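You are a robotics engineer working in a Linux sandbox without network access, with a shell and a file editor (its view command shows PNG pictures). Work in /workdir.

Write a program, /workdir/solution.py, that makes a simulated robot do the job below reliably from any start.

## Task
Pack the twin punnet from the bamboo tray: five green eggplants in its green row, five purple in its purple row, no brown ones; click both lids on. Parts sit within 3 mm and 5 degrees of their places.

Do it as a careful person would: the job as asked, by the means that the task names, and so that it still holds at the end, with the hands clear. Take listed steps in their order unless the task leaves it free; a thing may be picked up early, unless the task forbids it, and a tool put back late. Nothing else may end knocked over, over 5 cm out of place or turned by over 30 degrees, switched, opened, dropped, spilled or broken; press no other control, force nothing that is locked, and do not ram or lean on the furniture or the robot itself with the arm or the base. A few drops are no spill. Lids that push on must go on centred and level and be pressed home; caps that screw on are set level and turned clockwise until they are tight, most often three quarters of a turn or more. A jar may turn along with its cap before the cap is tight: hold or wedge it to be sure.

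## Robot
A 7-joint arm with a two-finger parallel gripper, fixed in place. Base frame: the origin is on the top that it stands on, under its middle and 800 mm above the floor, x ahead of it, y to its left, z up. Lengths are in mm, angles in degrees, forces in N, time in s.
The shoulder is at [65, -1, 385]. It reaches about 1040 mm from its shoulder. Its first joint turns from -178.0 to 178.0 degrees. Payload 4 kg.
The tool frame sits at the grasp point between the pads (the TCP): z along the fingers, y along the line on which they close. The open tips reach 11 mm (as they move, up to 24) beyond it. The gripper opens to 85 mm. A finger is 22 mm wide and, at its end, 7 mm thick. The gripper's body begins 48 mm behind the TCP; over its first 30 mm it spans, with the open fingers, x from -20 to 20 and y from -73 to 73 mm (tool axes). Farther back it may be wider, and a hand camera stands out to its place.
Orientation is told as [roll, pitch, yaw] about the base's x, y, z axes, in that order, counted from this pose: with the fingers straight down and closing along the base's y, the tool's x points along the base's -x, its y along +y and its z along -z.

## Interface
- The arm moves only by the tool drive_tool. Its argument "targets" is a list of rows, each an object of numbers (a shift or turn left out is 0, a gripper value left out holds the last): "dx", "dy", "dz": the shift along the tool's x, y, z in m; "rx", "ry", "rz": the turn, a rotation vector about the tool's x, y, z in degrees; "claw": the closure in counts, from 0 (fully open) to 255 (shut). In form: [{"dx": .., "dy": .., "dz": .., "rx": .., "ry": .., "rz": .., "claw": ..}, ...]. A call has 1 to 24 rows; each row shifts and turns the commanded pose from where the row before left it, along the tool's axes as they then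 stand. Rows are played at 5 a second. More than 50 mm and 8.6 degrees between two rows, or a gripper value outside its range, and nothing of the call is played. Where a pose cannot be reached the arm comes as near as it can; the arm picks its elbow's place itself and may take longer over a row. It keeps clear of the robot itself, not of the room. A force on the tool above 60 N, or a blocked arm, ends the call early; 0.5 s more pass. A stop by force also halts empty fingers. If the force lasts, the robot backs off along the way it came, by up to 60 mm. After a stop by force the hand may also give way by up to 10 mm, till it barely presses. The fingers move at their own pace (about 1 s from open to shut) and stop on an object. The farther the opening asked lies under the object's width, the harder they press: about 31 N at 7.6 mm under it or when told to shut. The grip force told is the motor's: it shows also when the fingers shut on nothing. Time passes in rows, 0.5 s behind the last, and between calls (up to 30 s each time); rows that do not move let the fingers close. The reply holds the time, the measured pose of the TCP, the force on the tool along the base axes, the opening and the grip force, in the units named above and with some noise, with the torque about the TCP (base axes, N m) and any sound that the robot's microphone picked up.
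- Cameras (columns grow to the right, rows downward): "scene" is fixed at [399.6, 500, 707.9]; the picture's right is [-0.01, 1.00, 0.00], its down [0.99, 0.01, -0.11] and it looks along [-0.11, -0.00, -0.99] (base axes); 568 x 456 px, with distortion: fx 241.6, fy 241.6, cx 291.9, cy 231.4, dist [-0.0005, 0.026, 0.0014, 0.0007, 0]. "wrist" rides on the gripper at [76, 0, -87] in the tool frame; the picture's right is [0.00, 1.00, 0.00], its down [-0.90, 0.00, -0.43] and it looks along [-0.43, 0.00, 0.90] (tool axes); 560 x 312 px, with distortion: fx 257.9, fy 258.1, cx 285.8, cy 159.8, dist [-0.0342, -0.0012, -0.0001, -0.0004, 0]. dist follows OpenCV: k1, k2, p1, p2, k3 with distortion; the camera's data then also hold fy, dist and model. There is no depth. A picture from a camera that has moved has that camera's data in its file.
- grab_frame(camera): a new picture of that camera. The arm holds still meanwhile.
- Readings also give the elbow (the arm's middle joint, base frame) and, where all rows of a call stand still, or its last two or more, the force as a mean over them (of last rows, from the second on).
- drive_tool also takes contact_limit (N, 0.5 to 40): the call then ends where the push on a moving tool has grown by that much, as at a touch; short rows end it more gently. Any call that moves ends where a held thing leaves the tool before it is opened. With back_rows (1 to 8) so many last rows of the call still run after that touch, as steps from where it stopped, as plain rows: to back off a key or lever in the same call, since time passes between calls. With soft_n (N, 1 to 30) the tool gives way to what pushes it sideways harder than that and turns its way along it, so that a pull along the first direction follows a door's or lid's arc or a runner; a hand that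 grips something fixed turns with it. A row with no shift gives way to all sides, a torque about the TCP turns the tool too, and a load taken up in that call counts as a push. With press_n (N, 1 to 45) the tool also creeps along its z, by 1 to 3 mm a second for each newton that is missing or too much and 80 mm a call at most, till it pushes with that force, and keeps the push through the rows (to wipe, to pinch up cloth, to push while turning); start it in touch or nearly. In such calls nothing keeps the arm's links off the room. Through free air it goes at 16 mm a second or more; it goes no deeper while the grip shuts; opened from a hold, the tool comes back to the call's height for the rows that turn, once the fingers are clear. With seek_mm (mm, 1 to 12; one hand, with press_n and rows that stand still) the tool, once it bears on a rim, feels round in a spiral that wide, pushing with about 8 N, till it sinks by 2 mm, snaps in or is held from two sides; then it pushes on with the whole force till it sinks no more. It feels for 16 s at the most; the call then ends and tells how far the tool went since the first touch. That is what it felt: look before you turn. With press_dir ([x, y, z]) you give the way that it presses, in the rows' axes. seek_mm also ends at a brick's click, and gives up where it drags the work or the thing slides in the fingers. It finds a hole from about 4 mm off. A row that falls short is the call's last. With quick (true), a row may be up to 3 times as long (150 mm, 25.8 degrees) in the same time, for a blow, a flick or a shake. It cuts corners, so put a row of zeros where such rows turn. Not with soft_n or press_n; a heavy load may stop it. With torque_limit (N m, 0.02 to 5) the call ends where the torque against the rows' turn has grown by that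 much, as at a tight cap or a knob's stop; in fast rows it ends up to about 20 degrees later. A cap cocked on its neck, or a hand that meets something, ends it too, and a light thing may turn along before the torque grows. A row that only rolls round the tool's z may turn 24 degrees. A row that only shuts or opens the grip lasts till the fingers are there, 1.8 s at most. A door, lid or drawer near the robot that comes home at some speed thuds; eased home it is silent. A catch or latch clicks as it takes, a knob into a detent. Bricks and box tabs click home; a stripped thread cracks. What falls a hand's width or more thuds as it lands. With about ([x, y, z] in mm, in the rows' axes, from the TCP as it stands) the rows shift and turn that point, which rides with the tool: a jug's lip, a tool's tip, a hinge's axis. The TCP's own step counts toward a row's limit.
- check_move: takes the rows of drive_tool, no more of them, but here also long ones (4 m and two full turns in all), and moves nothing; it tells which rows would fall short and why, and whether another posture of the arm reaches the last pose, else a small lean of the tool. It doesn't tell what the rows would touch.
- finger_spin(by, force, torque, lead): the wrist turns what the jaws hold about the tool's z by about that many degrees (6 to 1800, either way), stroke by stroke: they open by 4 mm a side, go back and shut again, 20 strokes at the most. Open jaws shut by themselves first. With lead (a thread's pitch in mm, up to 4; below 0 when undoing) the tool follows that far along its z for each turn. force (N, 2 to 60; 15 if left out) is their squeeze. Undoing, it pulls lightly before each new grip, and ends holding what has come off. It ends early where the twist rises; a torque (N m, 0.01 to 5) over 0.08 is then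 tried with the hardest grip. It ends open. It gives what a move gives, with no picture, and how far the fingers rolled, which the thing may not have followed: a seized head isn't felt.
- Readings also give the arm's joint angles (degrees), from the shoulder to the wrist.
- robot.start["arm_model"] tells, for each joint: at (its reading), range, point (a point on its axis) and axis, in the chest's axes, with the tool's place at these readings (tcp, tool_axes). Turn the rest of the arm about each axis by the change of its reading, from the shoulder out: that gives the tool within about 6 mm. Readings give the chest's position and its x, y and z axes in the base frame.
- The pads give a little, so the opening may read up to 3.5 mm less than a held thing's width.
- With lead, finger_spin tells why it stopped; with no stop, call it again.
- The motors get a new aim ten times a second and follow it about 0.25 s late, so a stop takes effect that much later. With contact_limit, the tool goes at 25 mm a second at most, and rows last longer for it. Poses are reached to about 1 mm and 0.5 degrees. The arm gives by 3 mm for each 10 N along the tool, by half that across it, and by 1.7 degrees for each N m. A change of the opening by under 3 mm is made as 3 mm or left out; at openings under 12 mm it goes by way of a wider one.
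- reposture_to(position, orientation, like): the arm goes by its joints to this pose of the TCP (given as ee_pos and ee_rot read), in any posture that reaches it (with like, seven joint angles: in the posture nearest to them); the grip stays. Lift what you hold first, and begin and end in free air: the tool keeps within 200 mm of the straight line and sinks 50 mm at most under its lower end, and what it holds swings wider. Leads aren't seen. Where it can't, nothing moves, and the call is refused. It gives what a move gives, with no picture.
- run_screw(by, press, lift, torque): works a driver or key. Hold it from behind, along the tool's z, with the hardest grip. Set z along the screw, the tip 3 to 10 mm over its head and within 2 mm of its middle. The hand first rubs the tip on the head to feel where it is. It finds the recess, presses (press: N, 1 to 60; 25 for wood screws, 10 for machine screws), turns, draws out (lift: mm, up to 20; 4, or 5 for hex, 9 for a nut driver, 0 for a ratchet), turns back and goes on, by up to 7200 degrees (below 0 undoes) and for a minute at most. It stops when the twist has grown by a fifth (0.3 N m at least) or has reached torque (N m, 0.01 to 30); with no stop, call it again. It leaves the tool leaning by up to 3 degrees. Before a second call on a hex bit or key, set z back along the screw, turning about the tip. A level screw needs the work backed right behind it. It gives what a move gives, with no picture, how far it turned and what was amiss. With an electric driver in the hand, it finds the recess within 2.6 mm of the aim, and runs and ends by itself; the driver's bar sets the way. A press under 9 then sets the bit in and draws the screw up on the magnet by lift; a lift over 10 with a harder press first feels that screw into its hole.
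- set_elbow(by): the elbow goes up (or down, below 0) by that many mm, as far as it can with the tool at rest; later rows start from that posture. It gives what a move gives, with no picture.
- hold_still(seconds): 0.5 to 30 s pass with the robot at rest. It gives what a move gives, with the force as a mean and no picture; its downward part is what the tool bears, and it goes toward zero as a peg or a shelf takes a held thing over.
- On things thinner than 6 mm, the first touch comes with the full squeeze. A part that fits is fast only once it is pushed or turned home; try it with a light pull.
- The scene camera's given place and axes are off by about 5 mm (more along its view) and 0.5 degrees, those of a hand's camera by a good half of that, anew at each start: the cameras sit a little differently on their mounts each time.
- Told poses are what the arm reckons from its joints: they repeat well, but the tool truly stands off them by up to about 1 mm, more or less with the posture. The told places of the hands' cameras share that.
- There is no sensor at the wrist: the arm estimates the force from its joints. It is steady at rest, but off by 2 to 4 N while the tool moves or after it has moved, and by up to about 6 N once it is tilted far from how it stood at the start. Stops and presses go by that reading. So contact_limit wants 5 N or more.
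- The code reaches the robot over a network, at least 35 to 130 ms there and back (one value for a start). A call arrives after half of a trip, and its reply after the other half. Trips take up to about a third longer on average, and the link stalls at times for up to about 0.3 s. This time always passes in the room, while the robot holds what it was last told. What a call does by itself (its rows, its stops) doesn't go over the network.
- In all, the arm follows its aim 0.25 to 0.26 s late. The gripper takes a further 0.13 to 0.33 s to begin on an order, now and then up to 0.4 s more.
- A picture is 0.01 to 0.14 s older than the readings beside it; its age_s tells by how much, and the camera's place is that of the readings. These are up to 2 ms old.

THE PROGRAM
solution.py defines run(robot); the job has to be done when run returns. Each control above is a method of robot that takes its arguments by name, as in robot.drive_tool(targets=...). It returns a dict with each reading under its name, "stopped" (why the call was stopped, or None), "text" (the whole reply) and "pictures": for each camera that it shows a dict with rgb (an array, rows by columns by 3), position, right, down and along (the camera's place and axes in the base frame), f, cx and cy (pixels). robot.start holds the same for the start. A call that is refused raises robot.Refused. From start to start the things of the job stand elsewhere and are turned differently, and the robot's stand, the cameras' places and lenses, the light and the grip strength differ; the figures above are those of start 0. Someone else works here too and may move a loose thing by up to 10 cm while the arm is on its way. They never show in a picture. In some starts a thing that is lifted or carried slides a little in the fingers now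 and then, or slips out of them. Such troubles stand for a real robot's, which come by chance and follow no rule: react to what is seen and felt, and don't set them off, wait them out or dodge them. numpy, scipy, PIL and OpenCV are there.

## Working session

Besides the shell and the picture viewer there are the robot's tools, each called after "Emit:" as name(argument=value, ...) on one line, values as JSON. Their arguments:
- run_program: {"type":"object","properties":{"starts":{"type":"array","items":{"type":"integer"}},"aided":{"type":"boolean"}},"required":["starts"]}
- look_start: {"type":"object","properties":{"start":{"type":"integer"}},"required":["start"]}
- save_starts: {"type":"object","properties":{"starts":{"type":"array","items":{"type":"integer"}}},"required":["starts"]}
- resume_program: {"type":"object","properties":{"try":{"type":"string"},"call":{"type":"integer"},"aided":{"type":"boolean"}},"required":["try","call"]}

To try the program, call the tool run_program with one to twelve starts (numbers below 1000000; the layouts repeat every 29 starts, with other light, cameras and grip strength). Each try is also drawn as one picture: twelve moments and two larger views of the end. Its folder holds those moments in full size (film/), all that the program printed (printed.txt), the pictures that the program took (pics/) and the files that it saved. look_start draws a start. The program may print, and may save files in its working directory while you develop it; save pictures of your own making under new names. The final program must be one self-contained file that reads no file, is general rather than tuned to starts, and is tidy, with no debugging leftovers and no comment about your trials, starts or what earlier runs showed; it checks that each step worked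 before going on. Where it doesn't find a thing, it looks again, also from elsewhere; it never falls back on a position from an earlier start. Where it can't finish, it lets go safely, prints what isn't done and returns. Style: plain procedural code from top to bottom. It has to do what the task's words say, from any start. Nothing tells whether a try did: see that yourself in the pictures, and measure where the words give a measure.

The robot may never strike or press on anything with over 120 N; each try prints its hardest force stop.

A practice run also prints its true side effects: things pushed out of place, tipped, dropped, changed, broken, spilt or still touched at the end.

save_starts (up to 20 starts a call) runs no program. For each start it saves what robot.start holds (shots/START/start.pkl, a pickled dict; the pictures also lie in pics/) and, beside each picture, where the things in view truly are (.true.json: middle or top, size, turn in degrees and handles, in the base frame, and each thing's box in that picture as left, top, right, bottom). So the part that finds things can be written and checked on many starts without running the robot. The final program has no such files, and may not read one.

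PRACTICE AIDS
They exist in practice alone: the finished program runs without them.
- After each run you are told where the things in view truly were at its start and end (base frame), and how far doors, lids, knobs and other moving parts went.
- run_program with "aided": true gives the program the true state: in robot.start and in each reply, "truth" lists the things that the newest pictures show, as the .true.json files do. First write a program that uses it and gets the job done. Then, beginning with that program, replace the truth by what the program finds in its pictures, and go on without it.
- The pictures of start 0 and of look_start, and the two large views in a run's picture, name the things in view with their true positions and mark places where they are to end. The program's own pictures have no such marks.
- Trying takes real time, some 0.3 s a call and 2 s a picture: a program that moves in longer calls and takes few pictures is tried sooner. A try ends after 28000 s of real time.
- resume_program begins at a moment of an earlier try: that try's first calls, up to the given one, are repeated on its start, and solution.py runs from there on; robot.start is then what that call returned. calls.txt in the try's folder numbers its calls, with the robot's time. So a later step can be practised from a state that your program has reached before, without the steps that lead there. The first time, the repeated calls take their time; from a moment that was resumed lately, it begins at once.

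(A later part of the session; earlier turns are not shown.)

Emit:
run_program(starts=[165,166,167,168,169,170,171,172,173,174,175,176])

```text
start 165: the program ran to its end; ended at 483 s after 365 calls; force stops 0; side effects: none; picture: runs/031_start165/film.png
truly, at the start (base frame, mm): trimmed eggplant middle [524.0, 550.0, 24.0], turned 14.0 degrees; trimmed eggplant middle [486.0, 510.0, 24.0], turned 154.0 degrees; trimmed eggplant middle [449.0, 467.0, 24.0], turned -21.0 degrees; trimmed eggplant middle [530.0, 471.0, 24.0], turned 48.0 degrees; trimmed eggplant middle [491.0, 428.0, 24.0], turned 40.0 degrees; trimmed eggplant middle [616.0, 472.0, 24.0], turned -101.0 degrees; trimmed eggplant middle [575.0, 431.0, 24.0], turned -48.0 degrees; trimmed eggplant middle [535.0, 384.0, 24.0], turned 126.0 degrees; trimmed eggplant middle [615.0, 391.0, 24.0], turned -161.0 degrees; trimmed eggplant middle [577.0, 349.0, 24.0], turned -135.0 degrees; punnet lid middle [269.0, 257.0, 21.0], turned 45.0 degrees; punnet lid middle [217.0, 135.0, 21.0], turned -140.0 degrees; twin punnet middle [379.0, 332.0, 18.0], turned -135.0 degrees; bamboo tray middle [552.0, 449.0, 8.0], turned -132.0 degrees; spoiled eggplant middle [571.0, 513.0, 24.0], turned 147.0 degrees
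truly, at the end (base frame, mm): trimmed eggplant middle [341.0, 415.0, 31.0], turned 99.0 degrees; trimmed eggplant middle [358.0, 311.0, 31.0], turned 154.0 degrees; trimmed eggplant middle [462.0, 295.0, 31.0], turned -20.0 degrees; trimmed eggplant middle [326.0, 341.0, 31.0], turned 49.0 degrees; trimmed eggplant middle [431.0, 324.0, 31.0], turned 40.0 degrees; trimmed eggplant middle [298.0, 370.0, 31.0], turned -6.0 degrees; trimmed eggplant middle [401.0, 355.0, 31.0], turned -48.0 degrees; trimmed eggplant middle [417.0, 251.0, 31.0], turned 126.0 degrees; trimmed eggplant middle [371.0, 384.0, 31.0], turned -161.0 degrees; trimmed eggplant middle [388.0, 281.0, 31.0], turned -135.0 degrees; punnet lid middle [401.0, 355.0, 39.0], turned 45.0 degrees; punnet lid middle [357.0, 311.0, 39.0], turned -135.0 degrees; twin punnet middle [379.0, 333.0, 18.0], turned -135.0 degrees; bamboo tray middle [552.0, 449.0, 8.0], turned -132.0 degrees; spoiled eggplant middle [571.0, 513.0, 24.0], turned 147.0 degrees; spoiled eggplant middle [655.0, 433.0, 24.0], turned 176.0 degrees

start 166: the program ran to its end; ended at 420 s after 334 calls; force stops 0; side effects: none; picture: runs/031_start166/film.png
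truly, at the start (base frame, mm): trimmed eggplant middle [761.0, 178.0, 24.0], turned -32.0 degrees; trimmed eggplant middle [706.0, 177.0, 24.0], turned 108.0 degrees; trimmed eggplant middle [649.0, 174.0, 24.0], turned -67.0 degrees; trimmed eggplant middle [709.0, 119.0, 24.0], turned 2.0 degrees; trimmed eggplant middle [651.0, 117.0, 24.0], turned -6.0 degrees; trimmed eggplant middle [768.0, 57.0, 24.0], turned -147.0 degrees; trimmed eggplant middle [710.0, 58.0, 24.0], turned -94.0 degrees; trimmed eggplant middle [649.0, 55.0, 24.0], turned 80.0 degrees; trimmed eggplant middle [710.0, 2.0, 24.0], turned 153.0 degrees; trimmed eggplant middle [653.0, 0.0, 24.0], turned 179.0 degrees; punnet lid middle [383.0, 60.0, 21.0], turned -177.0 degrees; punnet lid middle [271.0, 18.0, 21.0], turned 167.0 degrees; twin punnet middle [503.0, 67.0, 18.0], turned -180.0 degrees
truly, at the end (base frame, mm): trimmed eggplant middle [536.0, 153.0, 31.0], turned 42.0 degrees; trimmed eggplant middle [472.0, 67.0, 31.0], turned 108.0 degrees; trimmed eggplant middle [534.0, -18.0, 31.0], turned -68.0 degrees; trimmed eggplant middle [473.0, 110.0, 31.0], turned 3.0 degrees; trimmed eggplant middle [535.0, 24.0, 31.0], turned -6.0 degrees; trimmed eggplant middle [473.0, 152.0, 31.0], turned -148.0 degrees; trimmed eggplant middle [535.0, 109.0, 31.0], turned -94.0 degrees; trimmed eggplant middle [472.0, -18.0, 31.0], turned 79.0 degrees; trimmed eggplant middle [535.0, 67.0, 31.0], turned 154.0 degrees; trimmed eggplant middle [473.0, 24.0, 31.0], turned 180.0 degrees; punnet lid middle [535.0, 67.0, 39.0], turned -180.0 degrees; punnet lid middle [473.0, 67.0, 39.0], turned -180.0 degrees; twin punnet middle [504.0, 67.0, 18.0], turned -180.0 degrees; bamboo tray middle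 [708.0, 88.0, 8.0], turned -178.0 degrees; spoiled eggplant middle [766.0, 119.0, 24.0], turned 101.0 degrees; spoiled eggplant middle [768.0, 2.0, 24.0], turned 130.0 degrees

start 167: the program ran to its end; ended at 350 s after 282 calls; force stops 0; side effects: none; picture: runs/031_start167/film.png
truly, at the start (base frame, mm): trimmed eggplant middle [515.0, 616.0, 24.0], turned 12.0 degrees; trimmed eggplant middle [476.0, 577.0, 24.0], turned 151.0 degrees; trimmed eggplant middle [437.0, 536.0, 24.0], turned -23.0 degrees; trimmed eggplant middle [518.0, 536.0, 24.0], turned 46.0 degrees; trimmed eggplant middle [478.0, 495.0, 24.0], turned 38.0 degrees; trimmed eggplant middle [604.0, 533.0, 24.0], turned -103.0 degrees; trimmed eggplant middle [561.0, 494.0, 24.0], turned -50.0 degrees; trimmed eggplant middle [519.0, 449.0, 24.0], turned 124.0 degrees; trimmed eggplant middle [600.0, 453.0, 24.0], turned -164.0 degrees; trimmed eggplant middle [560.0, 412.0, 24.0], turned -137.0 degrees; punnet lid middle [277.0, 346.0, 21.0], turned -136.0 degrees; punnet lid middle [243.0, 196.0, 21.0], turned -116.0 degrees; twin punnet middle [379.0, 403.0, 18.0], turned -135.0 degrees; bamboo tray middle [539.0, 513.0, 8.0], turned -135.0 degrees; spoiled eggplant middle [560.0, 576.0, 24.0], turned 145.0 degrees; spoiled eggplant middle [642.0, 492.0, 24.0], turned 174.0 degrees
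truly, at the end (base frame, mm): trimmed eggplant middle [342.0, 485.0, 31.0], turned 94.0 degrees; trimmed eggplant middle [357.0, 383.0, 31.0], turned 154.0 degrees; trimmed eggplant middle [462.0, 365.0, 31.0], turned -23.0 degrees; trimmed eggplant middle [327.0, 413.0, 31.0], turned 46.0 degrees; trimmed eggplant middle [432.0, 396.0, 31.0], turned 37.0 degrees; trimmed eggplant middle [298.0, 441.0, 31.0], turned -13.0 degrees; trimmed eggplant middle [372.0, 456.0, 31.0], turned -50.0 degrees; trimmed eggplant middle [418.0, 322.0, 31.0], turned 123.0 degrees; trimmed eggplant middle [401.0, 426.0, 31.0], turned -163.0 degrees; trimmed eggplant middle [387.0, 353.0, 31.0], turned -137.0 degrees; punnet lid middle [401.0, 426.0, 39.0], turned -135.0 degrees; punnet lid middle [357.0, 382.0, 39.0], turned -135.0 degrees; twin punnet middle [379.0, 404.0, 18.0], turned -135.0 degrees; bamboo tray middle [539.0, 513.0, 8.0], turned -135.0 degrees; spoiled eggplant middle [560.0, 576.0, 24.0], turned 145.0 degrees; spoiled eggplant middle [642.0, 492.0, 24.0], turned 174.0 degrees
truly, parts that move: scale needle turns from -60 (shut) to 410 (open) degrees: -0 at the start, -0 to -0 on the way, -0 at the end

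start 168: the program ran to its end; ended at 384 s after 308 calls; force stops 0; side effects: none; picture: runs/031_start168/film.png
truly, at the start (base frame, mm): trimmed eggplant middle [778.0, 104.0, 24.0], turned -35.0 degrees; trimmed eggplant middle [722.0, 106.0, 24.0], turned 105.0 degrees; trimmed eggplant middle [665.0, 106.0, 24.0], turned -70.0 degrees; trimmed eggplant middle [722.0, 47.0, 24.0], turned -1.0 degrees; trimmed eggplant middle [664.0, 48.0, 24.0], turned -9.0 degrees; trimmed eggplant middle [778.0, -18.0, 24.0], turned -150.0 degrees; trimmed eggplant middle [721.0, -13.0, 24.0], turned -97.0 degrees; trimmed eggplant middle [659.0, -13.0, 24.0], turned 77.0 degrees; trimmed eggplant middle [717.0, -69.0, 24.0], turned 150.0 degrees; trimmed eggplant middle [660.0, -68.0, 24.0], turned 176.0 degrees; punnet lid middle [376.0, 41.0, 21.0], turned 176.0 degrees; punnet lid middle [247.0, 58.0, 21.0], turned -178.0 degrees; twin punnet middle [503.0, 67.0, 18.0], turned -180.0 degrees; spoiled eggplant middle [775.0, -73.0, 24.0], turned 127.0 degrees; bamboo tray middle [719.0, 16.0, 8.0], turned 179.0 degrees; scale bowl middle [370.0, -460.0, 212.0], turned -180.0 degrees
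truly, at the end (base frame, mm): trimmed eggplant middle [536.0, 151.0, 31.0], turned 47.0 degrees; trimmed eggplant middle [473.0, 66.0, 31.0], turned 104.0 degrees; trimmed eggplant middle [535.0, 24.0, 31.0], turned -70.0 degrees; trimmed eggplant middle [473.0, 109.0, 31.0], turned -1.0 degrees; trimmed eggplant middle [535.0, -19.0, 31.0], turned -10.0 degrees; trimmed eggplant middle [472.0, 150.0, 31.0], turned -59.0 degrees; trimmed eggplant middle [535.0, 109.0, 31.0], turned -97.0 degrees; trimmed eggplant middle [473.0, -18.0, 31.0], turned 76.0 degrees; trimmed eggplant middle [535.0, 66.0, 31.0], turned 150.0 degrees; trimmed eggplant middle [472.0, 24.0, 31.0], turned 175.0 degrees; punnet lid middle [535.0, 67.0, 39.0], turned 180.0 degrees; punnet lid middle [473.0, 67.0, 39.0], turned 180.0 degrees; twin punnet middle [504.0, 67.0, 18.0], turned -180.0 degrees; bamboo tray middle [719.0, 16.0, 8.0], turned 179.0 degrees; spoiled eggplant middle [780.0, 44.0, 24.0], turned 98.0 degrees; spoiled eggplant middle [775.0, -73.0, 24.0], turned 127.0 degrees

start 169: the program ran to its end; ended at 400 s after 314 calls; force stops 0; side effects: none; picture: runs/031_start169/film.png
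truly, at the start (base frame, mm): trimmed eggplant middle [488.0, 565.0, 24.0], turned 17.0 degrees; trimmed eggplant middle [453.0, 523.0, 24.0], turned 157.0 degrees; trimmed eggplant middle [418.0, 478.0, 24.0], turned -17.0 degrees; trimmed eggplant middle [500.0, 487.0, 24.0], turned 52.0 degrees; trimmed eggplant middle [463.0, 442.0, 24.0], turned 44.0 degrees; trimmed eggplant middle [585.0, 492.0, 24.0], turned -98.0 degrees; trimmed eggplant middle [546.0, 449.0, 24.0], turned -44.0 degrees; trimmed eggplant middle [509.0, 400.0, 24.0], turned 129.0 degrees; trimmed eggplant middle [589.0, 412.0, 24.0], turned -158.0 degrees; trimmed eggplant middle [553.0, 368.0, 24.0], turned -132.0 degrees; punnet lid middle [294.0, 231.0, 21.0], turned -133.0 degrees; punnet lid middle [217.0, 172.0, 21.0], turned -131.0 degrees; scale needle middle [608.0, -85.0, 94.0], turned to -0.0 degrees (shut -60.0, open 410.0); scale bowl middle [658.0, -134.0, 212.0], turned -135.0 degrees; twin punnet middle [379.0, 332.0, 18.0], turned -135.0 degrees; dial scale cradle middle [658.0, -134.0, 185.0], slid to -0.0 (shut -2.0, open 16.0)
truly, at the end (base frame, mm): trimmed eggplant middle [341.0, 414.0, 31.0], turned 18.0 degrees; trimmed eggplant middle [358.0, 313.0, 31.0], turned 157.0 degrees; trimmed eggplant middle [462.0, 295.0, 31.0], turned -18.0 degrees; trimmed eggplant middle [326.0, 343.0, 31.0], turned 52.0 degrees; trimmed eggplant middle [432.0, 326.0, 31.0], turned 44.0 degrees; trimmed eggplant middle [297.0, 371.0, 31.0], turned -6.0 degrees; trimmed eggplant middle [402.0, 356.0, 31.0], turned -45.0 degrees; trimmed eggplant middle [417.0, 251.0, 31.0], turned 129.0 degrees; trimmed eggplant middle [371.0, 385.0, 31.0], turned -158.0 degrees; trimmed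 eggplant middle [387.0, 281.0, 31.0], turned -131.0 degrees; punnet lid middle [401.0, 355.0, 39.0], turned -135.0 degrees; punnet lid middle [357.0, 311.0, 39.0], turned -135.0 degrees; twin punnet middle [379.0, 333.0, 18.0], turned -135.0 degrees; bamboo tray middle [523.0, 466.0, 8.0], turned -129.0 degrees; spoiled eggplant middle [537.0, 531.0, 24.0], turned 150.0 degrees; spoiled eggplant middle [627.0, 456.0, 24.0], turned 179.0 degrees
truly, parts that move: scale needle turns from -60 (shut) to 410 (open) degrees: -0 at the start, -0 to -0 on the way, -0 at the end; dial scale cradle slides from -2 (shut) to 16 (open) mm: -0 at the start, -0 to -0 on the way, -0 at the end

start 170: the program ran to its end; ended at 679 s after 510 calls; force stops 0; side effects: none; picture: runs/031_start170/film.png
truly, at the start (base frame, mm): trimmed eggplant middle [509.0, 579.0, 24.0], turned 10.0 degrees; trimmed eggplant middle [469.0, 541.0, 24.0], turned 150.0 degrees; trimmed eggplant middle [429.0, 501.0, 24.0], turned -25.0 degrees; trimmed eggplant middle [510.0, 499.0, 24.0], turned 44.0 degrees; trimmed eggplant middle [468.0, 459.0, 24.0], turned 36.0 degrees; trimmed eggplant middle [596.0, 493.0, 24.0], turned -105.0 degrees; trimmed eggplant middle [552.0, 456.0, 24.0], turned -52.0 degrees; trimmed eggplant middle [508.0, 412.0, 24.0], turned 122.0 degrees; trimmed eggplant middle [589.0, 413.0, 24.0], turned -165.0 degrees; trimmed eggplant middle [548.0, 374.0, 24.0], turned -139.0 degrees; punnet lid middle [282.0, 254.0, 21.0], turned -133.0 degrees; punnet lid middle [197.0, 159.0, 21.0], turned -109.0 degrees; scale bowl middle [658.0, -134.0, 212.0], turned -135.0 degrees; dial scale cradle middle [658.0, -134.0, 185.0], slid to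 -0.0 (shut -2.0, open 16.0); scale needle middle [608.0, -85.0, 94.0], turned to -0.0 degrees (shut -60.0, open 410.0); dial scale middle [657.0, -134.0, 83.0], turned -135.0 degrees
truly, at the end (base frame, mm): trimmed eggplant middle [343.0, 415.0, 31.0], turned 93.0 degrees; trimmed eggplant middle [354.0, 310.0, 31.0], turned 148.0 degrees; trimmed eggplant middle [431.0, 323.0, 31.0], turned -25.0 degrees; trimmed eggplant middle [328.0, 341.0, 31.0], turned 45.0 degrees; trimmed eggplant middle [463.0, 294.0, 31.0], turned 36.0 degrees; trimmed eggplant middle [297.0, 369.0, 31.0], turned -14.0 degrees; trimmed eggplant middle [371.0, 384.0, 31.0], turned -52.0 degrees; trimmed eggplant middle [421.0, 248.0, 31.0], turned 121.0 degrees; trimmed eggplant middle [402.0, 355.0, 31.0], turned -165.0 degrees; trimmed eggplant middle [388.0, 282.0, 31.0], turned -139.0 degrees; punnet lid middle [402.0, 354.0, 39.0], turned -135.0 degrees; punnet lid middle [358.0, 311.0, 39.0], turned -135.0 degrees; twin punnet middle [380.0, 333.0, 18.0], turned -135.0 degrees; bamboo tray middle [530.0, 475.0, 8.0], turned -136.0 degrees; spoiled eggplant middle [554.0, 538.0, 24.0], turned 143.0 degrees; spoiled eggplant middle [632.0, 452.0, 24.0], turned 172.0 degrees
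truly, parts that move: dial scale cradle slides from -2 (shut) to 16 (open) mm: -0 at the start, -0 to -0 on the way, -0 at the end; scale needle turns from -60 (shut) to 410 (open) degrees: -0 at the start, -0 to -0 on the way, -0 at the end

start 171: the program ran to its end; ended at 393 s after 301 calls; force stops 0; side effects: none; picture: runs/031_start171/film.png
truly, at the start (base frame, mm): trimmed eggplant middle [491.0, 603.0, 24.0], turned 2.0 degrees; trimmed eggplant middle [445.0, 572.0, 24.0], turned 142.0 degrees; trimmed eggplant middle [400.0, 537.0, 24.0], turned -33.0 degrees; trimmed eggplant middle [481.0, 524.0, 24.0], turned 36.0 degrees; trimmed eggplant middle [433.0, 491.0, 24.0], turned 28.0 degrees; trimmed eggplant middle [564.0, 507.0, 24.0], turned -113.0 degrees; trimmed eggplant middle [515.0, 475.0, 24.0], turned -60.0 degrees; trimmed eggplant middle [466.0, 438.0, 24.0], turned 114.0 degrees; trimmed eggplant middle [547.0, 428.0, 24.0], turned -173.0 degrees; trimmed eggplant middle [501.0, 395.0, 24.0], turned -147.0 degrees; punnet lid middle [297.0, 223.0, 21.0], turned -125.0 degrees; punnet lid middle [130.0, 216.0, 21.0], turned 36.0 degrees; twin punnet middle [344.0, 368.0, 18.0], turned -135.0 degrees; bamboo tray middle [497.0, 498.0, 8.0], turned -144.0 degrees; spoiled eggplant middle [529.0, 557.0, 24.0], turned 135.0 degrees; spoiled eggplant middle [595.0, 460.0, 24.0], turned 164.0 degrees
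truly, at the end (base frame, mm): trimmed eggplant middle [306.0, 451.0, 31.0], turned 83.0 degrees; trimmed eggplant middle [293.0, 376.0, 31.0], turned 140.0 degrees; trimmed eggplant middle [397.0, 359.0, 31.0], turned -33.0 degrees; trimmed eggplant middle [322.0, 347.0, 31.0], turned 36.0 degrees; trimmed eggplant middle [427.0, 330.0, 31.0], turned 28.0 degrees; trimmed eggplant middle [262.0, 406.0, 31.0], turned -112.0 degrees; trimmed eggplant middle [336.0, 420.0, 31.0], turned -60.0 degrees; trimmed eggplant middle [353.0, 316.0, 31.0], turned 114.0 degrees; trimmed eggplant middle [367.0, 391.0, 31.0], turned -172.0 degrees; trimmed eggplant middle [382.0, 287.0, 31.0], turned -147.0 degrees; punnet lid middle [366.0, 390.0, 39.0], turned -135.0 degrees; punnet lid middle [322.0, 346.0, 39.0], turned 45.0 degrees; twin punnet middle [344.0, 368.0, 18.0], turned -135.0 degrees; bamboo tray middle [497.0, 498.0, 8.0], turned -144.0 degrees; spoiled eggplant middle [529.0, 557.0, 24.0], turned 135.0 degrees; spoiled eggplant middle [595.0, 460.0, 24.0], turned 164.0 degrees

start 172: the program ran to its end; ended at 473 s after 361 calls; force stops 0; side effects: none; picture: runs/031_start172/film.png
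truly, at the start (base frame, mm): trimmed eggplant middle [516.0, 534.0, 24.0], turned 11.0 degrees; trimmed eggplant middle [476.0, 495.0, 24.0], turned 151.0 degrees; trimmed eggplant middle [437.0, 454.0, 24.0], turned -24.0 degrees; trimmed eggplant middle [519.0, 454.0, 24.0], turned 45.0 degrees; trimmed eggplant middle [477.0, 414.0, 24.0], turned 37.0 degrees; trimmed eggplant middle [604.0, 450.0, 24.0], turned -104.0 degrees; trimmed eggplant middle [561.0, 412.0, 24.0], turned -51.0 degrees; trimmed eggplant middle [518.0, 367.0, 24.0], turned 123.0 degrees; trimmed eggplant middle [599.0, 370.0, 24.0], turned -164.0 degrees; trimmed eggplant middle [559.0, 330.0, 24.0], turned -138.0 degrees; punnet lid middle [322.0, 204.0, 21.0], turned -135.0 degrees; punnet lid middle [215.0, 142.0, 21.0], turned -157.0 degrees; twin punnet middle [379.0, 332.0, 18.0], turned -135.0 degrees
truly, at the end (base frame, mm): trimmed eggplant middle [342.0, 415.0, 31.0], turned 11.0 degrees; trimmed eggplant middle [358.0, 312.0, 31.0], turned 150.0 degrees; trimmed eggplant middle [432.0, 324.0, 31.0], turned -24.0 degrees; trimmed eggplant middle [327.0, 341.0, 31.0], turned 47.0 degrees; trimmed eggplant middle [462.0, 295.0, 31.0], turned 37.0 degrees; trimmed eggplant middle [297.0, 371.0, 31.0], turned -105.0 degrees; trimmed eggplant middle [372.0, 385.0, 31.0], turned -51.0 degrees; trimmed eggplant middle [417.0, 252.0, 31.0], turned 122.0 degrees; trimmed eggplant middle [402.0, 355.0, 31.0], turned -163.0 degrees; trimmed eggplant middle [387.0, 282.0, 31.0], turned -138.0 degrees; punnet lid middle [401.0, 355.0, 39.0], turned -135.0 degrees; punnet lid middle [357.0, 311.0, 39.0], turned -135.0 degrees; twin punnet middle [379.0, 333.0, 18.0], turned -135.0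 degrees; bamboo tray middle [539.0, 431.0, 8.0], turned -135.0 degrees; spoiled eggplant middle [561.0, 494.0, 24.0], turned 144.0 degrees; spoiled eggplant middle [641.0, 409.0, 24.0], turned 173.0 degrees
truly, parts that move: scale needle turns from -60 (shut) to 410 (open) degrees: -0 at the start, -0 to -0 on the way, -0 at the end

start 173: the program ran to its end; ended at 528 s after 396 calls; force stops 0; side effects: none; picture: runs/031_start173/film.png
truly, at the start (base frame, mm): trimmed eggplant middle [509.0, 555.0, 24.0], turned 18.0 degrees; trimmed eggplant middle [474.0, 512.0, 24.0], turned 158.0 degrees; trimmed eggplant middle [440.0, 467.0, 24.0], turned -17.0 degrees; trimmed eggplant middle [521.0, 477.0, 24.0], turned 52.0 degrees; trimmed eggplant middle [485.0, 431.0, 24.0], turned 44.0 degrees; trimmed eggplant middle [607.0, 483.0, 24.0], turned -97.0 degrees; trimmed eggplant middle [568.0, 439.0, 24.0], turned -44.0 degrees; trimmed eggplant middle [531.0, 390.0, 24.0], turned 130.0 degrees; trimmed eggplant middle [611.0, 403.0, 24.0], turned -157.0 degrees; trimmed eggplant middle [576.0, 358.0, 24.0], turned -131.0 degrees; punnet lid middle [316.0, 226.0, 21.0], turned -136.0 degrees; punnet lid middle [229.0, 172.0, 21.0], turned -141.0 degrees; twin punnet middle [379.0, 332.0, 18.0], turned -135.0 degrees; bamboo tray middle [544.0, 456.0, 8.0], turned -128.0 degrees; spoiled eggplant middle [649.0, 447.0, 24.0], turned 180.0 degrees; scale needle middle [608.0, -85.0, 94.0], turned to -0.0 degrees (shut -60.0, open 410.0)
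truly, at the end (base frame, mm): trimmed eggplant middle [341.0, 415.0, 31.0], turned 18.0 degrees; trimmed eggplant middle [357.0, 312.0, 31.0], turned 157.0 degrees; trimmed eggplant middle [462.0, 294.0, 31.0], turned -17.0 degrees; trimmed eggplant middle [328.0, 341.0, 31.0], turned 54.0 degrees; trimmed eggplant middle [432.0, 326.0, 31.0], turned 44.0 degrees; trimmed eggplant middle [298.0, 371.0, 31.0], turned -3.0 degrees; trimmed eggplant middle [401.0, 356.0, 31.0], turned -44.0 degrees; trimmed eggplant middle [418.0, 251.0, 31.0], turned 129.0 degrees; trimmed eggplant middle [371.0, 385.0, 31.0], turned -157.0 degrees; trimmed eggplant middle [387.0, 281.0, 31.0], turned -131.0 degrees; punnet lid middle [401.0, 355.0, 39.0], turned -135.0 degrees; punnet lid middle [357.0, 311.0, 39.0], turned -135.0 degrees; twin punnet middle [379.0, 333.0, 18.0], turned -135.0 degrees; bamboo tray middle [544.0, 456.0, 8.0], turned -128.0 degrees; spoiled eggplant middle [559.0, 521.0, 24.0], turned 151.0 degrees; spoiled eggplant middle [650.0, 447.0, 24.0], turned 180.0 degrees
truly, parts that move: scale needle turns from -60 (shut) to 410 (open) degrees: -0 at the start, -0 to -0 on the way, -0 at the end; top left drawer unit drawer slides from 0 (shut) to 393 (open) mm: 0 at the start, 0 to 0 on the way, 0 at the end; top right drawer unit drawer slides from 0 (shut) to 393 (open) mm: 0 at the start, 0 to 0 on the way, 0 at the end

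start 174: the program ran to its end; ended at 489 s after 407 calls; force stops 0; side effects: none; picture: runs/031_start174/film.png
truly, at the start (base frame, mm): trimmed eggplant middle [481.0, 580.0, 24.0], turned 18.0 degrees; trimmed eggplant middle [446.0, 538.0, 24.0], turned 158.0 degrees; trimmed eggplant middle [412.0, 492.0, 24.0], turned -17.0 degrees; trimmed eggplant middle [493.0, 502.0, 24.0], turned 52.0 degrees; trimmed eggplant middle [457.0, 456.0, 24.0], turned 44.0 degrees; trimmed eggplant middle [578.0, 508.0, 24.0], turned -97.0 degrees; trimmed eggplant middle [540.0, 464.0, 24.0], turned -44.0 degrees; trimmed eggplant middle [503.0, 415.0, 24.0], turned 130.0 degrees; trimmed eggplant middle [583.0, 428.0, 24.0], turned -157.0 degrees; trimmed eggplant middle [548.0, 383.0, 24.0], turned -131.0 degrees; punnet lid middle [322.0, 226.0, 21.0], turned -135.0 degrees; punnet lid middle [240.0, 172.0, 21.0], turned -130.0 degrees; twin punnet middle [379.0, 332.0, 18.0], turned -135.0 degrees; bamboo tray middle [516.0, 481.0, 8.0], turned -128.0 degrees; spoiled eggplant middle [530.0, 546.0, 24.0], turned 151.0 degrees
truly, at the end (base frame, mm): trimmed eggplant middle [341.0, 414.0, 31.0], turned 18.0 degrees; trimmed eggplant middle [358.0, 312.0, 31.0], turned 158.0 degrees; trimmed eggplant middle [462.0, 295.0, 31.0], turned -17.0 degrees; trimmed eggplant middle [328.0, 340.0, 31.0], turned 55.0 degrees; trimmed eggplant middle [432.0, 325.0, 31.0], turned 44.0 degrees; trimmed eggplant middle [297.0, 370.0, 31.0], turned -6.0 degrees; trimmed eggplant middle [401.0, 355.0, 31.0], turned -44.0 degrees; trimmed eggplant middle [418.0, 251.0, 31.0], turned 129.0 degrees; trimmed eggplant middle [371.0, 385.0, 31.0],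 turned -157.0 degrees; trimmed eggplant middle [387.0, 281.0, 31.0], turned -131.0 degrees; punnet lid middle [401.0, 355.0, 39.0], turned -135.0 degrees; punnet lid middle [357.0, 311.0, 39.0], turned -135.0 degrees; twin punnet middle [379.0, 333.0, 18.0], turned -135.0 degrees; bamboo tray middle [516.0, 481.0, 8.0], turned -128.0 degrees; spoiled eggplant middle [530.0, 546.0, 24.0], turned 151.0 degrees; spoiled eggplant middle [620.0, 472.0, 24.0], turned 180.0 degrees
truly, parts that move: scale needle turns from -60 (shut) to 410 (open) degrees: -0 at the start, -0 to -0 on the way, -0 at the end

start 175: the program ran to its end; ended at 376 s after 304 calls; force stops 0; side effects: none; picture: runs/031_start175/film.png
truly, at the start (base frame, mm): trimmed eggplant middle [534.0, 532.0, 24.0], turned 11.0 degrees; trimmed eggplant middle [495.0, 494.0, 24.0], turned 151.0 degrees; trimmed eggplant middle [456.0, 452.0, 24.0], turned -23.0 degrees; trimmed eggplant middle [537.0, 453.0, 24.0], turned 46.0 degrees; trimmed eggplant middle [496.0, 412.0, 24.0], turned 38.0 degrees; trimmed eggplant middle [623.0, 449.0, 24.0], turned -103.0 degrees; trimmed eggplant middle [580.0, 410.0, 24.0], turned -50.0 degrees; trimmed eggplant middle [537.0, 366.0, 24.0], turned 123.0 degrees; trimmed eggplant middle [618.0, 369.0, 24.0], turned -164.0 degrees; trimmed eggplant middle [578.0, 329.0, 24.0], turned -138.0 degrees; punnet lid middle [307.0, 227.0, 21.0], turned -141.0 degrees; punnet lid middle [202.0, 187.0, 21.0], turned -125.0 degrees; twin punnet middle [379.0, 332.0, 18.0], turned -135.0 degrees; bamboo tray middle [558.0, 430.0, 8.0], turned -135.0 degrees; spoiled eggplant middle [579.0, 493.0, 24.0], turned 144.0 degrees
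truly, at the end (base frame, mm): trimmed eggplant middle [341.0, 414.0, 31.0], turned 11.0 degrees; trimmed eggplant middle [357.0, 311.0, 31.0], turned 155.0 degrees; trimmed eggplant middle [461.0, 294.0, 31.0], turned -23.0 degrees; trimmed eggplant middle [327.0, 341.0, 31.0], turned 45.0 degrees; trimmed eggplant middle [431.0, 325.0, 31.0], turned 38.0 degrees; trimmed eggplant middle [296.0, 370.0, 31.0], turned -7.0 degrees; trimmed eggplant middle [371.0, 385.0, 31.0], turned -51.0 degrees; trimmed eggplant middle [417.0, 250.0, 31.0], turned 123.0 degrees; trimmed eggplant middle [401.0, 355.0, 31.0], turned -164.0 degrees; trimmed eggplant middle [386.0, 281.0, 31.0], turned -137.0 degrees; punnet lid middle [401.0, 355.0, 39.0], turned -135.0 degrees; punnet lid middle [357.0, 311.0, 39.0], turned -135.0 degrees; twin punnet middle [379.0, 333.0, 18.0], turned -135.0 degrees; bamboo tray middle [558.0, 430.0, 8.0], turned -135.0 degrees; spoiled eggplant middle [579.0, 493.0, 24.0], turned 144.0 degrees; spoiled eggplant middle [660.0, 409.0, 24.0], turned 173.0 degrees

start 176: the program ran to its end; ended at 385 s after 303 calls; force stops 0; side effects: none; picture: runs/031_start176/film.png
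truly, at the start (base frame, mm): trimmed eggplant middle [767.0, 55.0, 24.0], turned -39.0 degrees; trimmed eggplant middle [712.0, 61.0, 24.0], turned 101.0 degrees; trimmed eggplant middle [655.0, 64.0, 24.0], turned -74.0 degrees; trimmed eggplant middle [708.0, 2.0, 24.0], turned -5.0 degrees; trimmed eggplant middle [650.0, 7.0, 24.0], turned -13.0 degrees; trimmed eggplant middle [760.0, -66.0, 24.0], turned -154.0 degrees; trimmed eggplant middle [703.0, -58.0, 24.0], turned -101.0 degrees; trimmed eggplant middle [641.0, -54.0, 24.0], turned 73.0 degrees; trimmed eggplant middle [695.0, -114.0, 24.0], turned 146.0 degrees; trimmed eggplant middle [639.0, -109.0, 24.0], turned 172.0 degrees; punnet lid middle [372.0, -58.0, 21.0], turned 180.0 degrees; punnet lid middle [273.0, -47.0, 21.0], turned 174.0 degrees
truly, at the end (base frame, mm): trimmed eggplant middle [534.0, 51.0, 31.0], turned -39.0 degrees; trimmed eggplant middle [473.0, 9.0, 31.0], turned 101.0 degrees; trimmed eggplant middle [535.0, -76.0, 31.0], turned -73.0 degrees; trimmed eggplant middle [474.0, -34.0, 31.0], turned -5.0 degrees; trimmed eggplant middle [535.0, -120.0, 31.0], turned -13.0 degrees; trimmed eggplant middle [472.0, 52.0, 31.0], turned -154.0 degrees; trimmed eggplant middle [535.0, 8.0, 31.0], turned -101.0 degrees; trimmed eggplant middle [473.0, -76.0, 31.0], turned 73.0 degrees; trimmed eggplant middle [536.0, -33.0, 31.0], turned 147.0 degrees; trimmed eggplant middle [473.0, -118.0, 31.0], turned 173.0 degrees; punnet lid middle [534.0, -33.0, 39.0], turned 180.0 degrees; punnet lid middle [472.0, -33.0, 39.0], turned -180.0 degrees; twin punnet middle [503.0, -33.0, 18.0], turned 180.0 degrees; bamboo tray middle [703.0, -29.0, 8.0], turned 175.0 degrees; spoiled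 eggplant middle [753.0, -121.0, 24.0], turned 123.0 degrees; spoiled eggplant middle [766.0, -5.0, 24.0], turned 94.0 degrees
```

```bash
cd /workdir && ls runs/031_start170 | head -20; for d in runs/031_start*; do echo $d $(wc -c < $d/printed.txt) $(cat $d/printed.txt); done
cat > dev/m031.py <<'EOF'
import numpy as np
D={
165:((379,333,-135),[(341,415),(358,311),(462,295),(326,341),(431,324),(298,370),(401,355),(417,251),(371,384),(388,281)],[(401,355),(357,311)]),
166:((504,67,-180),[(536,153),(472,67),(534,-18),(473,110),(535,24),(473,152),(535,109),(472,-18),(535,67),(473,24)],[(535,67),(473,67)]),
167:((379,404,-135),[(342,485),(357,383),(462,365),(327,413),(432,396),(298,441),(372,456),(418,322),(401,426),(387,353)],[(401,426),(357,382)]),
168:((504,67,-180),[(536,151),(473,66),(535,24),(473,109),(535,-19),(472,150),(535,109),(473,-18),(535,66),(472,24)],[(535,67),(473,67)]),
169:((379,333,-135),[(341,414),(358,313),(462,295),(326,343),(432,326),(297,371),(402,356),(417,251),(371,385),(387,281)],[(401,355),(357,311)]),
170:((380,333,-135),[(343,415),(354,310),(431,323),(328,341),(463,294),(297,369),(371,384),(421,248),(402,355),(388,282)],[(402,354),(358,311)]),
171:((344,368,-135),[(306,451),(293,376),(397,359),(322,347),(427,330),(262,406),(336,420),(353,316),(367,391),(382,287)],[(366,390),(322,346)]),
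172:((379,333,-135),[(342,415),(358,312),(432,324),(327,341),(462,295),(297,371),(372,385),(417,252),(402,355),(387,282)],[(401,355),(357,311)]),
173:((379,333,-135),[(341,415),(357,312),(462,294),(328,341),(432,326),(298,371),(401,356),(418,251),(371,385),(387,281)],[(401,355),(357,311)]),
174:((379,333,-135),[(341,414),(358,312),(462,295),(328,340),(432,325),(297,370),(401,355),(418,251),(371,385),(387,281)],[(401,355),(357,311)]),
175:((379,333,-135),[(341,414),(357,311),(461,294),(327,341),(431,325),(296,370),(371,385),(417,250),(401,355),(386,281)],[(401,355),(357,311)]),
176:((503,-33,180),[(534,51),(473,9),(535,-76),(474,-34),(535,-120),(472,52),(535,8),(473,-76),(536,-33),(473,-118)],[(534,-33),(472,-33)]),
}
for s,(p,e,l) in D.items():
    a=np.radians(p[2]+180); R=np.array([[np.cos(a),-np.sin(a)],[np.sin(a),np.cos(a)]])
    c=np.mean(l,0)
    q=(np.array(e)-c)@R
    side=np.array([1,-1]*5)
    k=np.round(q[:,1]/42.5)
    d=np.c_[q[:,0]-31*side,q[:,1]-42.5*k]
    ok=sorted(k[::2])==[-2,-1,0,1,2]==sorted(k[1::2])
    print(s,ok,np.round(np.linalg.norm(d,axis=1),1), 'max',np.linalg.norm(d,axis=1).max().round(1))
    if s==170: print(np.c_[side,k,d.round(1)])
EOF
python3 dev/m031.py
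```

```text
calls.txt
film
film.png
pics
printed.txt
solution.py
runs/031_start165 0
runs/031_start166 0
runs/031_start167 0
runs/031_start168 0
runs/031_start169 0
runs/031_start170 0
runs/031_start171 0
runs/031_start172 0
runs/031_start173 0
runs/031_start174 0
runs/031_start175 0
runs/031_start176 0
165 True [0.2 0.9 1.  1.  0.9 1.6 0.1 0.2 1.  0.9] max 1.6
166 True [1.4 1.  1.  0.5 0.5 0.  0.5 1.  0.  0.5] max 1.4
167 True [1.6 0.9 1.3 0.9 1.  1.6 1.1 0.8 0.1 1. ] max 1.6
168 True [1.4 1.  0.5 0.5 1.  2.2 0.5 0.  1.  1.1] max 2.2
169 True [1.  2.1 1.  2.1 1.5 0.2 1.5 0.2 0.1 0.1] max 2.1
170 True [1.3 4.1 1.7 0.4 1.  1.9 1.  3.7 0.6 1.5] max 4.1
[[ 1.   2.   1.2 -0.5]
 [-1.   0.  -3.3  2.5]
 [ 1.  -1.  -1.7 -0.3]
 [-1.   1.   0.2  0.3]
 [ 1.  -2.   0.5 -0.9]
 [-1.   2.  -1.9 -0.5]
 [ 1.   1.  -0.9  0.3]
 [-1.  -2.   0.2 -3.7]
 [ 1.   0.   0.5  0.4]
 [-1.  -1.   0.9  1.1]]
171 True [1.  1.  1.3 0.9 1.  0.2 0.1 0.9 1.5 1. ] max 1.5
172 True [1.2 1.3 1.3 0.1 1.  0.2 1.1 1.  1.1 1. ] max 1.3
173 True [0.2 0.9 1.3 1.  1.5 1.  1.1 0.8 0.1 0.1] max 1.5
174 True [1.  1.3 1.  1.5 1.  1.2 0.1 0.8 0.1 0.1] max 1.5
175 True [1.  0.1 0.8 0.1 0.1 1.5 0.1 1.  0.1 1.1] max 1.5
176 True [1.  1.1 1.1 2.2 2.2 0.  1.8 1.1 2.  1. ] max 2.2
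```

View /workdir/runs/031_start170/film.png

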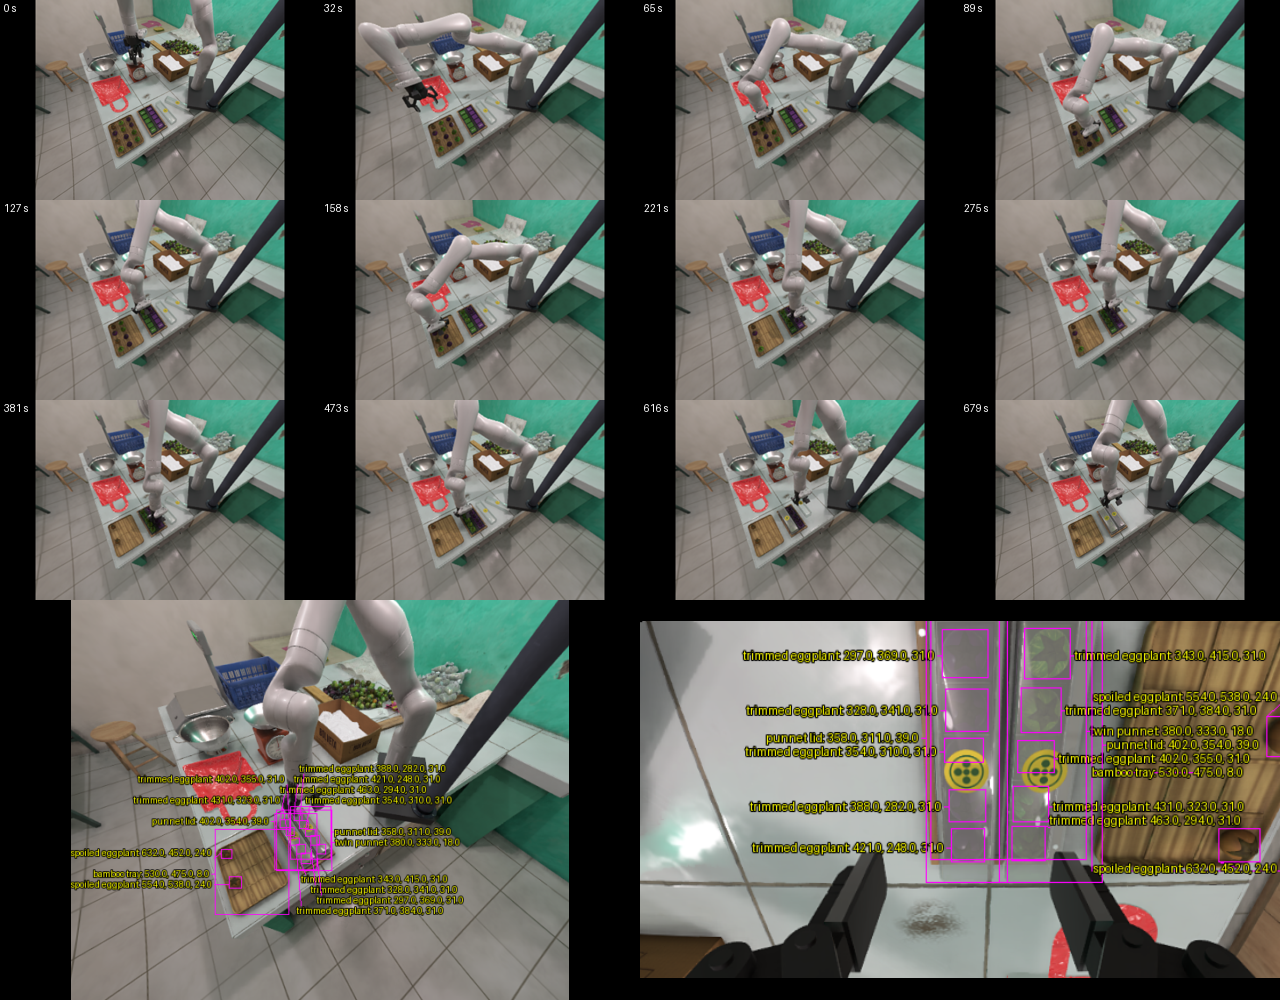

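```bash
cd /workdir && ls runs/031_start170/pics | wc -l; ls runs/031_start170/pics | head -8; head -c 1500 runs/031_start170/calls.txt; cat dev/tail.py; cat dev/build.sh; grep -n DEV dev/p2.py
```

```text
190
000_scene.json
000_scene.png
000_wrist.json
000_wrist.png
004_wrist.json
004_wrist.png
006_wrist.json
006_wrist.png
1 13.3 s reposture_to
2 14.3 s drive_tool
3 14.5 s grab_frame
4 16.3 s drive_tool
5 16.4 s grab_frame
6 19.9 s drive_tool
7 20.0 s grab_frame
8 21.7 s drive_tool
9 21.8 s grab_frame
10 25.2 s drive_tool
11 25.4 s grab_frame
12 27.4 s drive_tool
13 27.5 s grab_frame
14 29.4 s drive_tool
15 29.5 s grab_frame
16 31.7 s drive_tool
17 31.8 s grab_frame
18 33.3 s drive_tool
19 33.5 s grab_frame
20 35.6 s drive_tool
21 35.8 s grab_frame
22 37.2 s drive_tool
23 37.3 s grab_frame
24 38.4 s drive_tool
25 40.4 s drive_tool
26 42.3 s drive_tool
27 43.7 s drive_tool
28 46.1 s drive_tool
29 47.4 s drive_tool
30 49.2 s drive_tool
31 50.1 s drive_tool
32 51.3 s drive_tool
33 52.8 s drive_tool
34 54.4 s drive_tool
35 55.4 s drive_tool
36 56.7 s drive_tool
37 56.8 s grab_frame
38 58.8 s drive_tool
39 58.9 s grab_frame
40 60.1 s drive_tool
41 60.3 s grab_frame
42 61.3 s drive_tool
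43 63.4 s drive_tool
44 65.4 s drive_tool
45 66.8 s drive_tool
46 69.3 s drive_tool
47 70.5 s drive_tool
48 72.3 s drive_tool
49 73.2 s drive_tool
50 74.6 s drive_tool
51 76.0 s drive_tool
52 77.7 s drive_tool
53 78.7 s drive_tool
54 80.0 s drive_tool
55 80.1 s grab_frame
56 82.2 s drive_tool
57 82.3 s grab_frame
58 83.6 s drive_tool
59 83.7 s grab_frame
60 84.8 s drive_tool
61 86.6 s drive_tool
62 88.8 s drive_tool
63 90.2 s drive_tool
64 92.5 s drive_tool
65 93.7 s drive_tool
66 95.7 s drive_tool
67 96.5 s drive_tool
68 97.9 s drive_tool
69 99.4 s drive_tool
70 101.0 s drive_tool
71 102.0 s drive_tool
72 103.3 s dri

import pickle
np.set_printoptions(suppress=True, precision=1, linewidth=200)
DEV = SimpleNamespace(n=0, truth=None, arm=None, file=None)
def log(*a):
    a = [(" ".join(map(str, x)) if isinstance(x, tuple) and len(x) == 2 and isinstance(x[0], np.ndarray) else x) for x in a]
    DEV.file.write(" ".join(f"{x:.2f}" if isinstance(x, float) else str(x) for x in a) + "\n"); DEV.file.flush()
def keep(arm, picture):
    DEV.arm = arm
    pickle.dump(dict(picture=picture, ee=(arm.place, arm.axes), width=arm.width, mount=arm.mount, punnet=arm.punnet, truth=DEV.truth), open(f"{DEV.n:03d}.pkl", "wb"))
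    near = ""
    if DEV.truth is not None and arm.punnet is not None and arm.place[2] < 140:
        T = DEV.truth["things"] if isinstance(DEV.truth, dict) else DEV.truth
        near = [(t["name"][-3:], t["centre"], t["yaw"], t["tilt"]) for t in T if t["name"] != "twin punnet" and apart(t["centre"], arm.place) < 20]
    log("  pic", DEV.n, "call", DEV.calls, near); DEV.n += 1
FAULTS = dict(egg=0, lid=0)
RESUME = None
def inject(rows):
    """Development only: open the jaws for a moment in mid carry, to practise the recovery."""
    arm = DEV.arm
    if arm is None or arm.grip < 1.5 or len(rows) < 4 or arm.place[2] < 95: return rows
    if np.hypot(rows[0].get("dx", 0), rows[0].get("dy", 0)) < 0.008: return rows
    kind = "egg" if arm.width < 42 else "lid"
    DEV.seen[kind] += 1
    if DEV.seen[kind] not in DEV.plan[kind]: return rows
    i = int(DEV.rng.integers(0, len(rows) - 2)) if kind == 'egg' else int(DEV.rng.integers(max(0, len(rows) - 5), len(rows) - 1))
    log("!! injected", kind, i, len(rows))
    rows = [dict(r) for r in rows]
    rows[i]["claw"] = claw_for(40 if kind == "egg" else 56)
    return rows + [{}, {}, {"claw": claw_for(EGG_GRIP if kind == "egg" else LID_GRIP)}]
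class Spy:
    def __init__(s, r): s.r = r; s.start = r.start; s.Refused = r.Refused; DEV.calls = 0
    def __getattr__(s, name):
        def f(**k):
            DEV.calls += 1
            if name == "drive_tool": k["targets"] = inject(k["targets"])
            out = getattr(s.r, name)(**k)
            if name == "grab_frame": DEV.truth = out.get("truth")
            for l in out.get("text", "").splitlines():
                if l.startswith("heard"): log("  ##", l)
            return out
        return f
real_run = run
def run(robot):
    DEV.file = open("log.txt", "w")
    DEV.rng = np.random.default_rng(0 if RESUME else int(np.asarray(robot.start["pictures"]["scene"]["rgb"], np.int64).sum()))
    DEV.seen = dict(egg=0, lid=0)
    DEV.plan = dict(egg=list(DEV.rng.choice(np.arange(1, 11), FAULTS["egg"], replace=False)), lid=list(DEV.rng.choice([1, 2], FAULTS["lid"], replace=False)))
    if RESUME:
        arm = SimpleNamespace(robot=Spy(robot), mount=np.array(RESUME[1]), punnet=np.array(RESUME[0]), clicks=0, pops=0, cramped=False, empty=RESUME[2], open_rows=set(RESUME[3]))
        take_note(arm, robot.start); arm.aim, arm.aim_axes = arm.place, arm.axes
        try: fill_rows(arm); close_rows(arm)
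        except RuntimeError as e: print(e)
        rise(arm, 200); look(arm)
        return
    real_run(Spy(robot))
cd /workdir
if [ "$1" = final ]; then cat dev/p1.py dev/p2.py | grep -v '#DEV' > solution.py; else cat dev/p1.py dev/p2.py dev/tail.py > solution.py; fi
python3 -c "import ast;ast.parse(open('solution.py').read())"; python3 -m pyflakes solution.py 2>/dev/null; wc -l solution.py
33:    arm.force = np.array(reply["ft_force"])  #DEV
38:    arm.joints = np.array(reply["joint angles"]).round().astype(int)  #DEV
39:    if "out of reach" in text: log("!! reach", arm.joints, text[text.find("out of reach"):][:160].splitlines()[0])  #DEV
91:        log("  move", place, miss, twist, arm.width, arm.force, arm.stopped, "J", arm.joints)  #DEV
111:    log("swing", arm.place, arm.joints)  #DEV
135:    log("  sink", z, arm.place, arm.width, arm.force, arm.clicks, (arm.stopped or "")[:60])  #DEV
144:    keep(arm, picture)  #DEV
195:            log("punnet", punnet, mount, support)  #DEV
226:        log("survey", [(c, relative(arm.punnet, p)[:2].round().tolist()) for c, p in eggs])  #DEV
260:        log("aim", share, on_level(views[-1].place, ray, middle[2]))  #DEV
267:    log("meet", point, gap, level)  #DEV
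297:        log("gripped", middle, arm.place, arm.width, arm.grip)  #DEV
298:        look(arm)  #DEV
305:                log("!! egg lost")  #DEV
308:            log("held")  #DEV
309:            look(arm)  #DEV
336:        log("egg", share, (offset @ turn("z", arm.punnet[2]))[:2], tilt_of(stalk), match)  #DEV
362:    log("row", colour, arm.empty[colour])  #DEV
375:        log("== egg", colour, middle, "to", cell)  #DEV
381:            log("!! egg failed")  #DEV
403:        log("stickers", [relative(arm.punnet, s[0]).round().tolist() for s in stickers])  #DEV
448:    log("lid rough", lid[0] - middle, turn_between(axes, lid[1]))  #DEV
465:            log("lid gripped", arm.place, widths, arm.grip)  #DEV
467:    log("!! lid grip", widths, arm.grip)  #DEV
479:    log("lid seen", lid[0] - middle, turn_between(axes, lid[1]))  #DEV
530:                log("!! lid lost")  #DEV
532:            log("lid held", height, (lid[0] - seat) @ level, turn_between(level, lid[1]), arm.width, arm.grip)  #DEV
538:    look(arm)  #DEV
547:    log("lid on row", lid and ((lid[0] - seat) @ level, turn_between(level, lid[1])))  #DEV
570:        log("nudged", arm.place, arm.force, arm.stopped)  #DEV
586:        log("== lid", colour, middle, grasp)  #DEV
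635:    look(arm)  #DEV
```

```bash
cd /workdir && cp solution.py dev/final_031.py && sh dev/build.sh && cat dev/sum.py && cat dev/mont.py
```

```text
1179 solution.py
import sys,re,glob,os,pickle
sys.path.insert(0,'/workdir/dev')
from ev import *
for d in sorted(glob.glob(f'/workdir/runs/{sys.argv[1]}_start*'),key=lambda d:int(d.split('start')[-1])):
    L=open(d+'/log.txt').read()
    P=open(d+'/printed.txt').read().strip()
    r=pickle.load(open(sorted(glob.glob(d+'/*.pkl'))[-1],'rb'));o=''
    if r['truth']:
        T=things(r);pu=[t for t in T if t['name']=='twin punnet']
        if pu:
            Q=(*pu[0]['centre'][:2],round(r['punnet'][2]/45)*45);E=[]
            for t in T:
                rel=relative(Q,t['centre'])
                if 'trimmed' in t['name'] and abs(rel[0])<60: E.append((np.hypot(abs(rel[0])-31,wrap(rel[1],42.5)),t['tilt']))
                if 'lid' in t['name']: o+=f" L{np.hypot(abs(rel[0])-31,rel[1]):.0f}/{rel[2]:.0f}/{t['tilt']}"
            o+=f" E{len(E)} {max([e[0] for e in E]+[0]):.1f} t{max([e[1] for e in E]+[0])}"
    print(d.split('start')[-1],'eggs',L.count('== egg'),'grips',len(re.findall('^gripped',L,re.M)),'!!',L.count('!! '),'lids',' '.join(x.replace(' ','').replace('(-90,0,0)','U') for x in re.findall(r'== lid.*(\(.*\))',L)),'held',L.count('lid held'),re.findall('## heard: (.*)',L),'left',L.count('left the tool'),o,P[:100].replace('\n','|'))
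import sys,pickle,cv2,numpy as np,os
def load(f):
    if f.endswith('pkl'):
        r=pickle.load(open(f,'rb'))
        if 'pictures' in r: r=list(r['pictures'].values())[0]
        if 'picture' in r: r=r['picture']
        return np.array(r['rgb'])[...,::-1].copy()
    return cv2.imread(f)
out=sys.argv[1];k=float(sys.argv[2]);nc=int(sys.argv[3]);ims=[]
crop=[int(x) for x in os.environ['CROP'].split(',')] if 'CROP' in os.environ else None
for f in sys.argv[4:]:
    im=load(f)
    if crop: im=im[crop[1]:crop[3],crop[0]:crop[2]]
    im=cv2.resize(im,None,fx=k,fy=k,interpolation=cv2.INTER_CUBIC)
    cv2.putText(im,'/'.join(f.split('/')[-2:]).replace('.pkl','').replace('start','s'),(5,14),0,0.45,(0,255,255),1);ims.append(im)
H=max(i.shape[0] for i in ims);W=max(i.shape[1] for i in ims)
ims=[cv2.copyMakeBorder(i,0,H-i.shape[0],0,W-i.shape[1],0) for i in ims]
while len(ims)%nc: ims.append(np.zeros_like(ims[0]))
cv2.imwrite(out,np.vstack([np.hstack(ims[i:i+nc]) for i in range(0,len(ims),nc)]))
```

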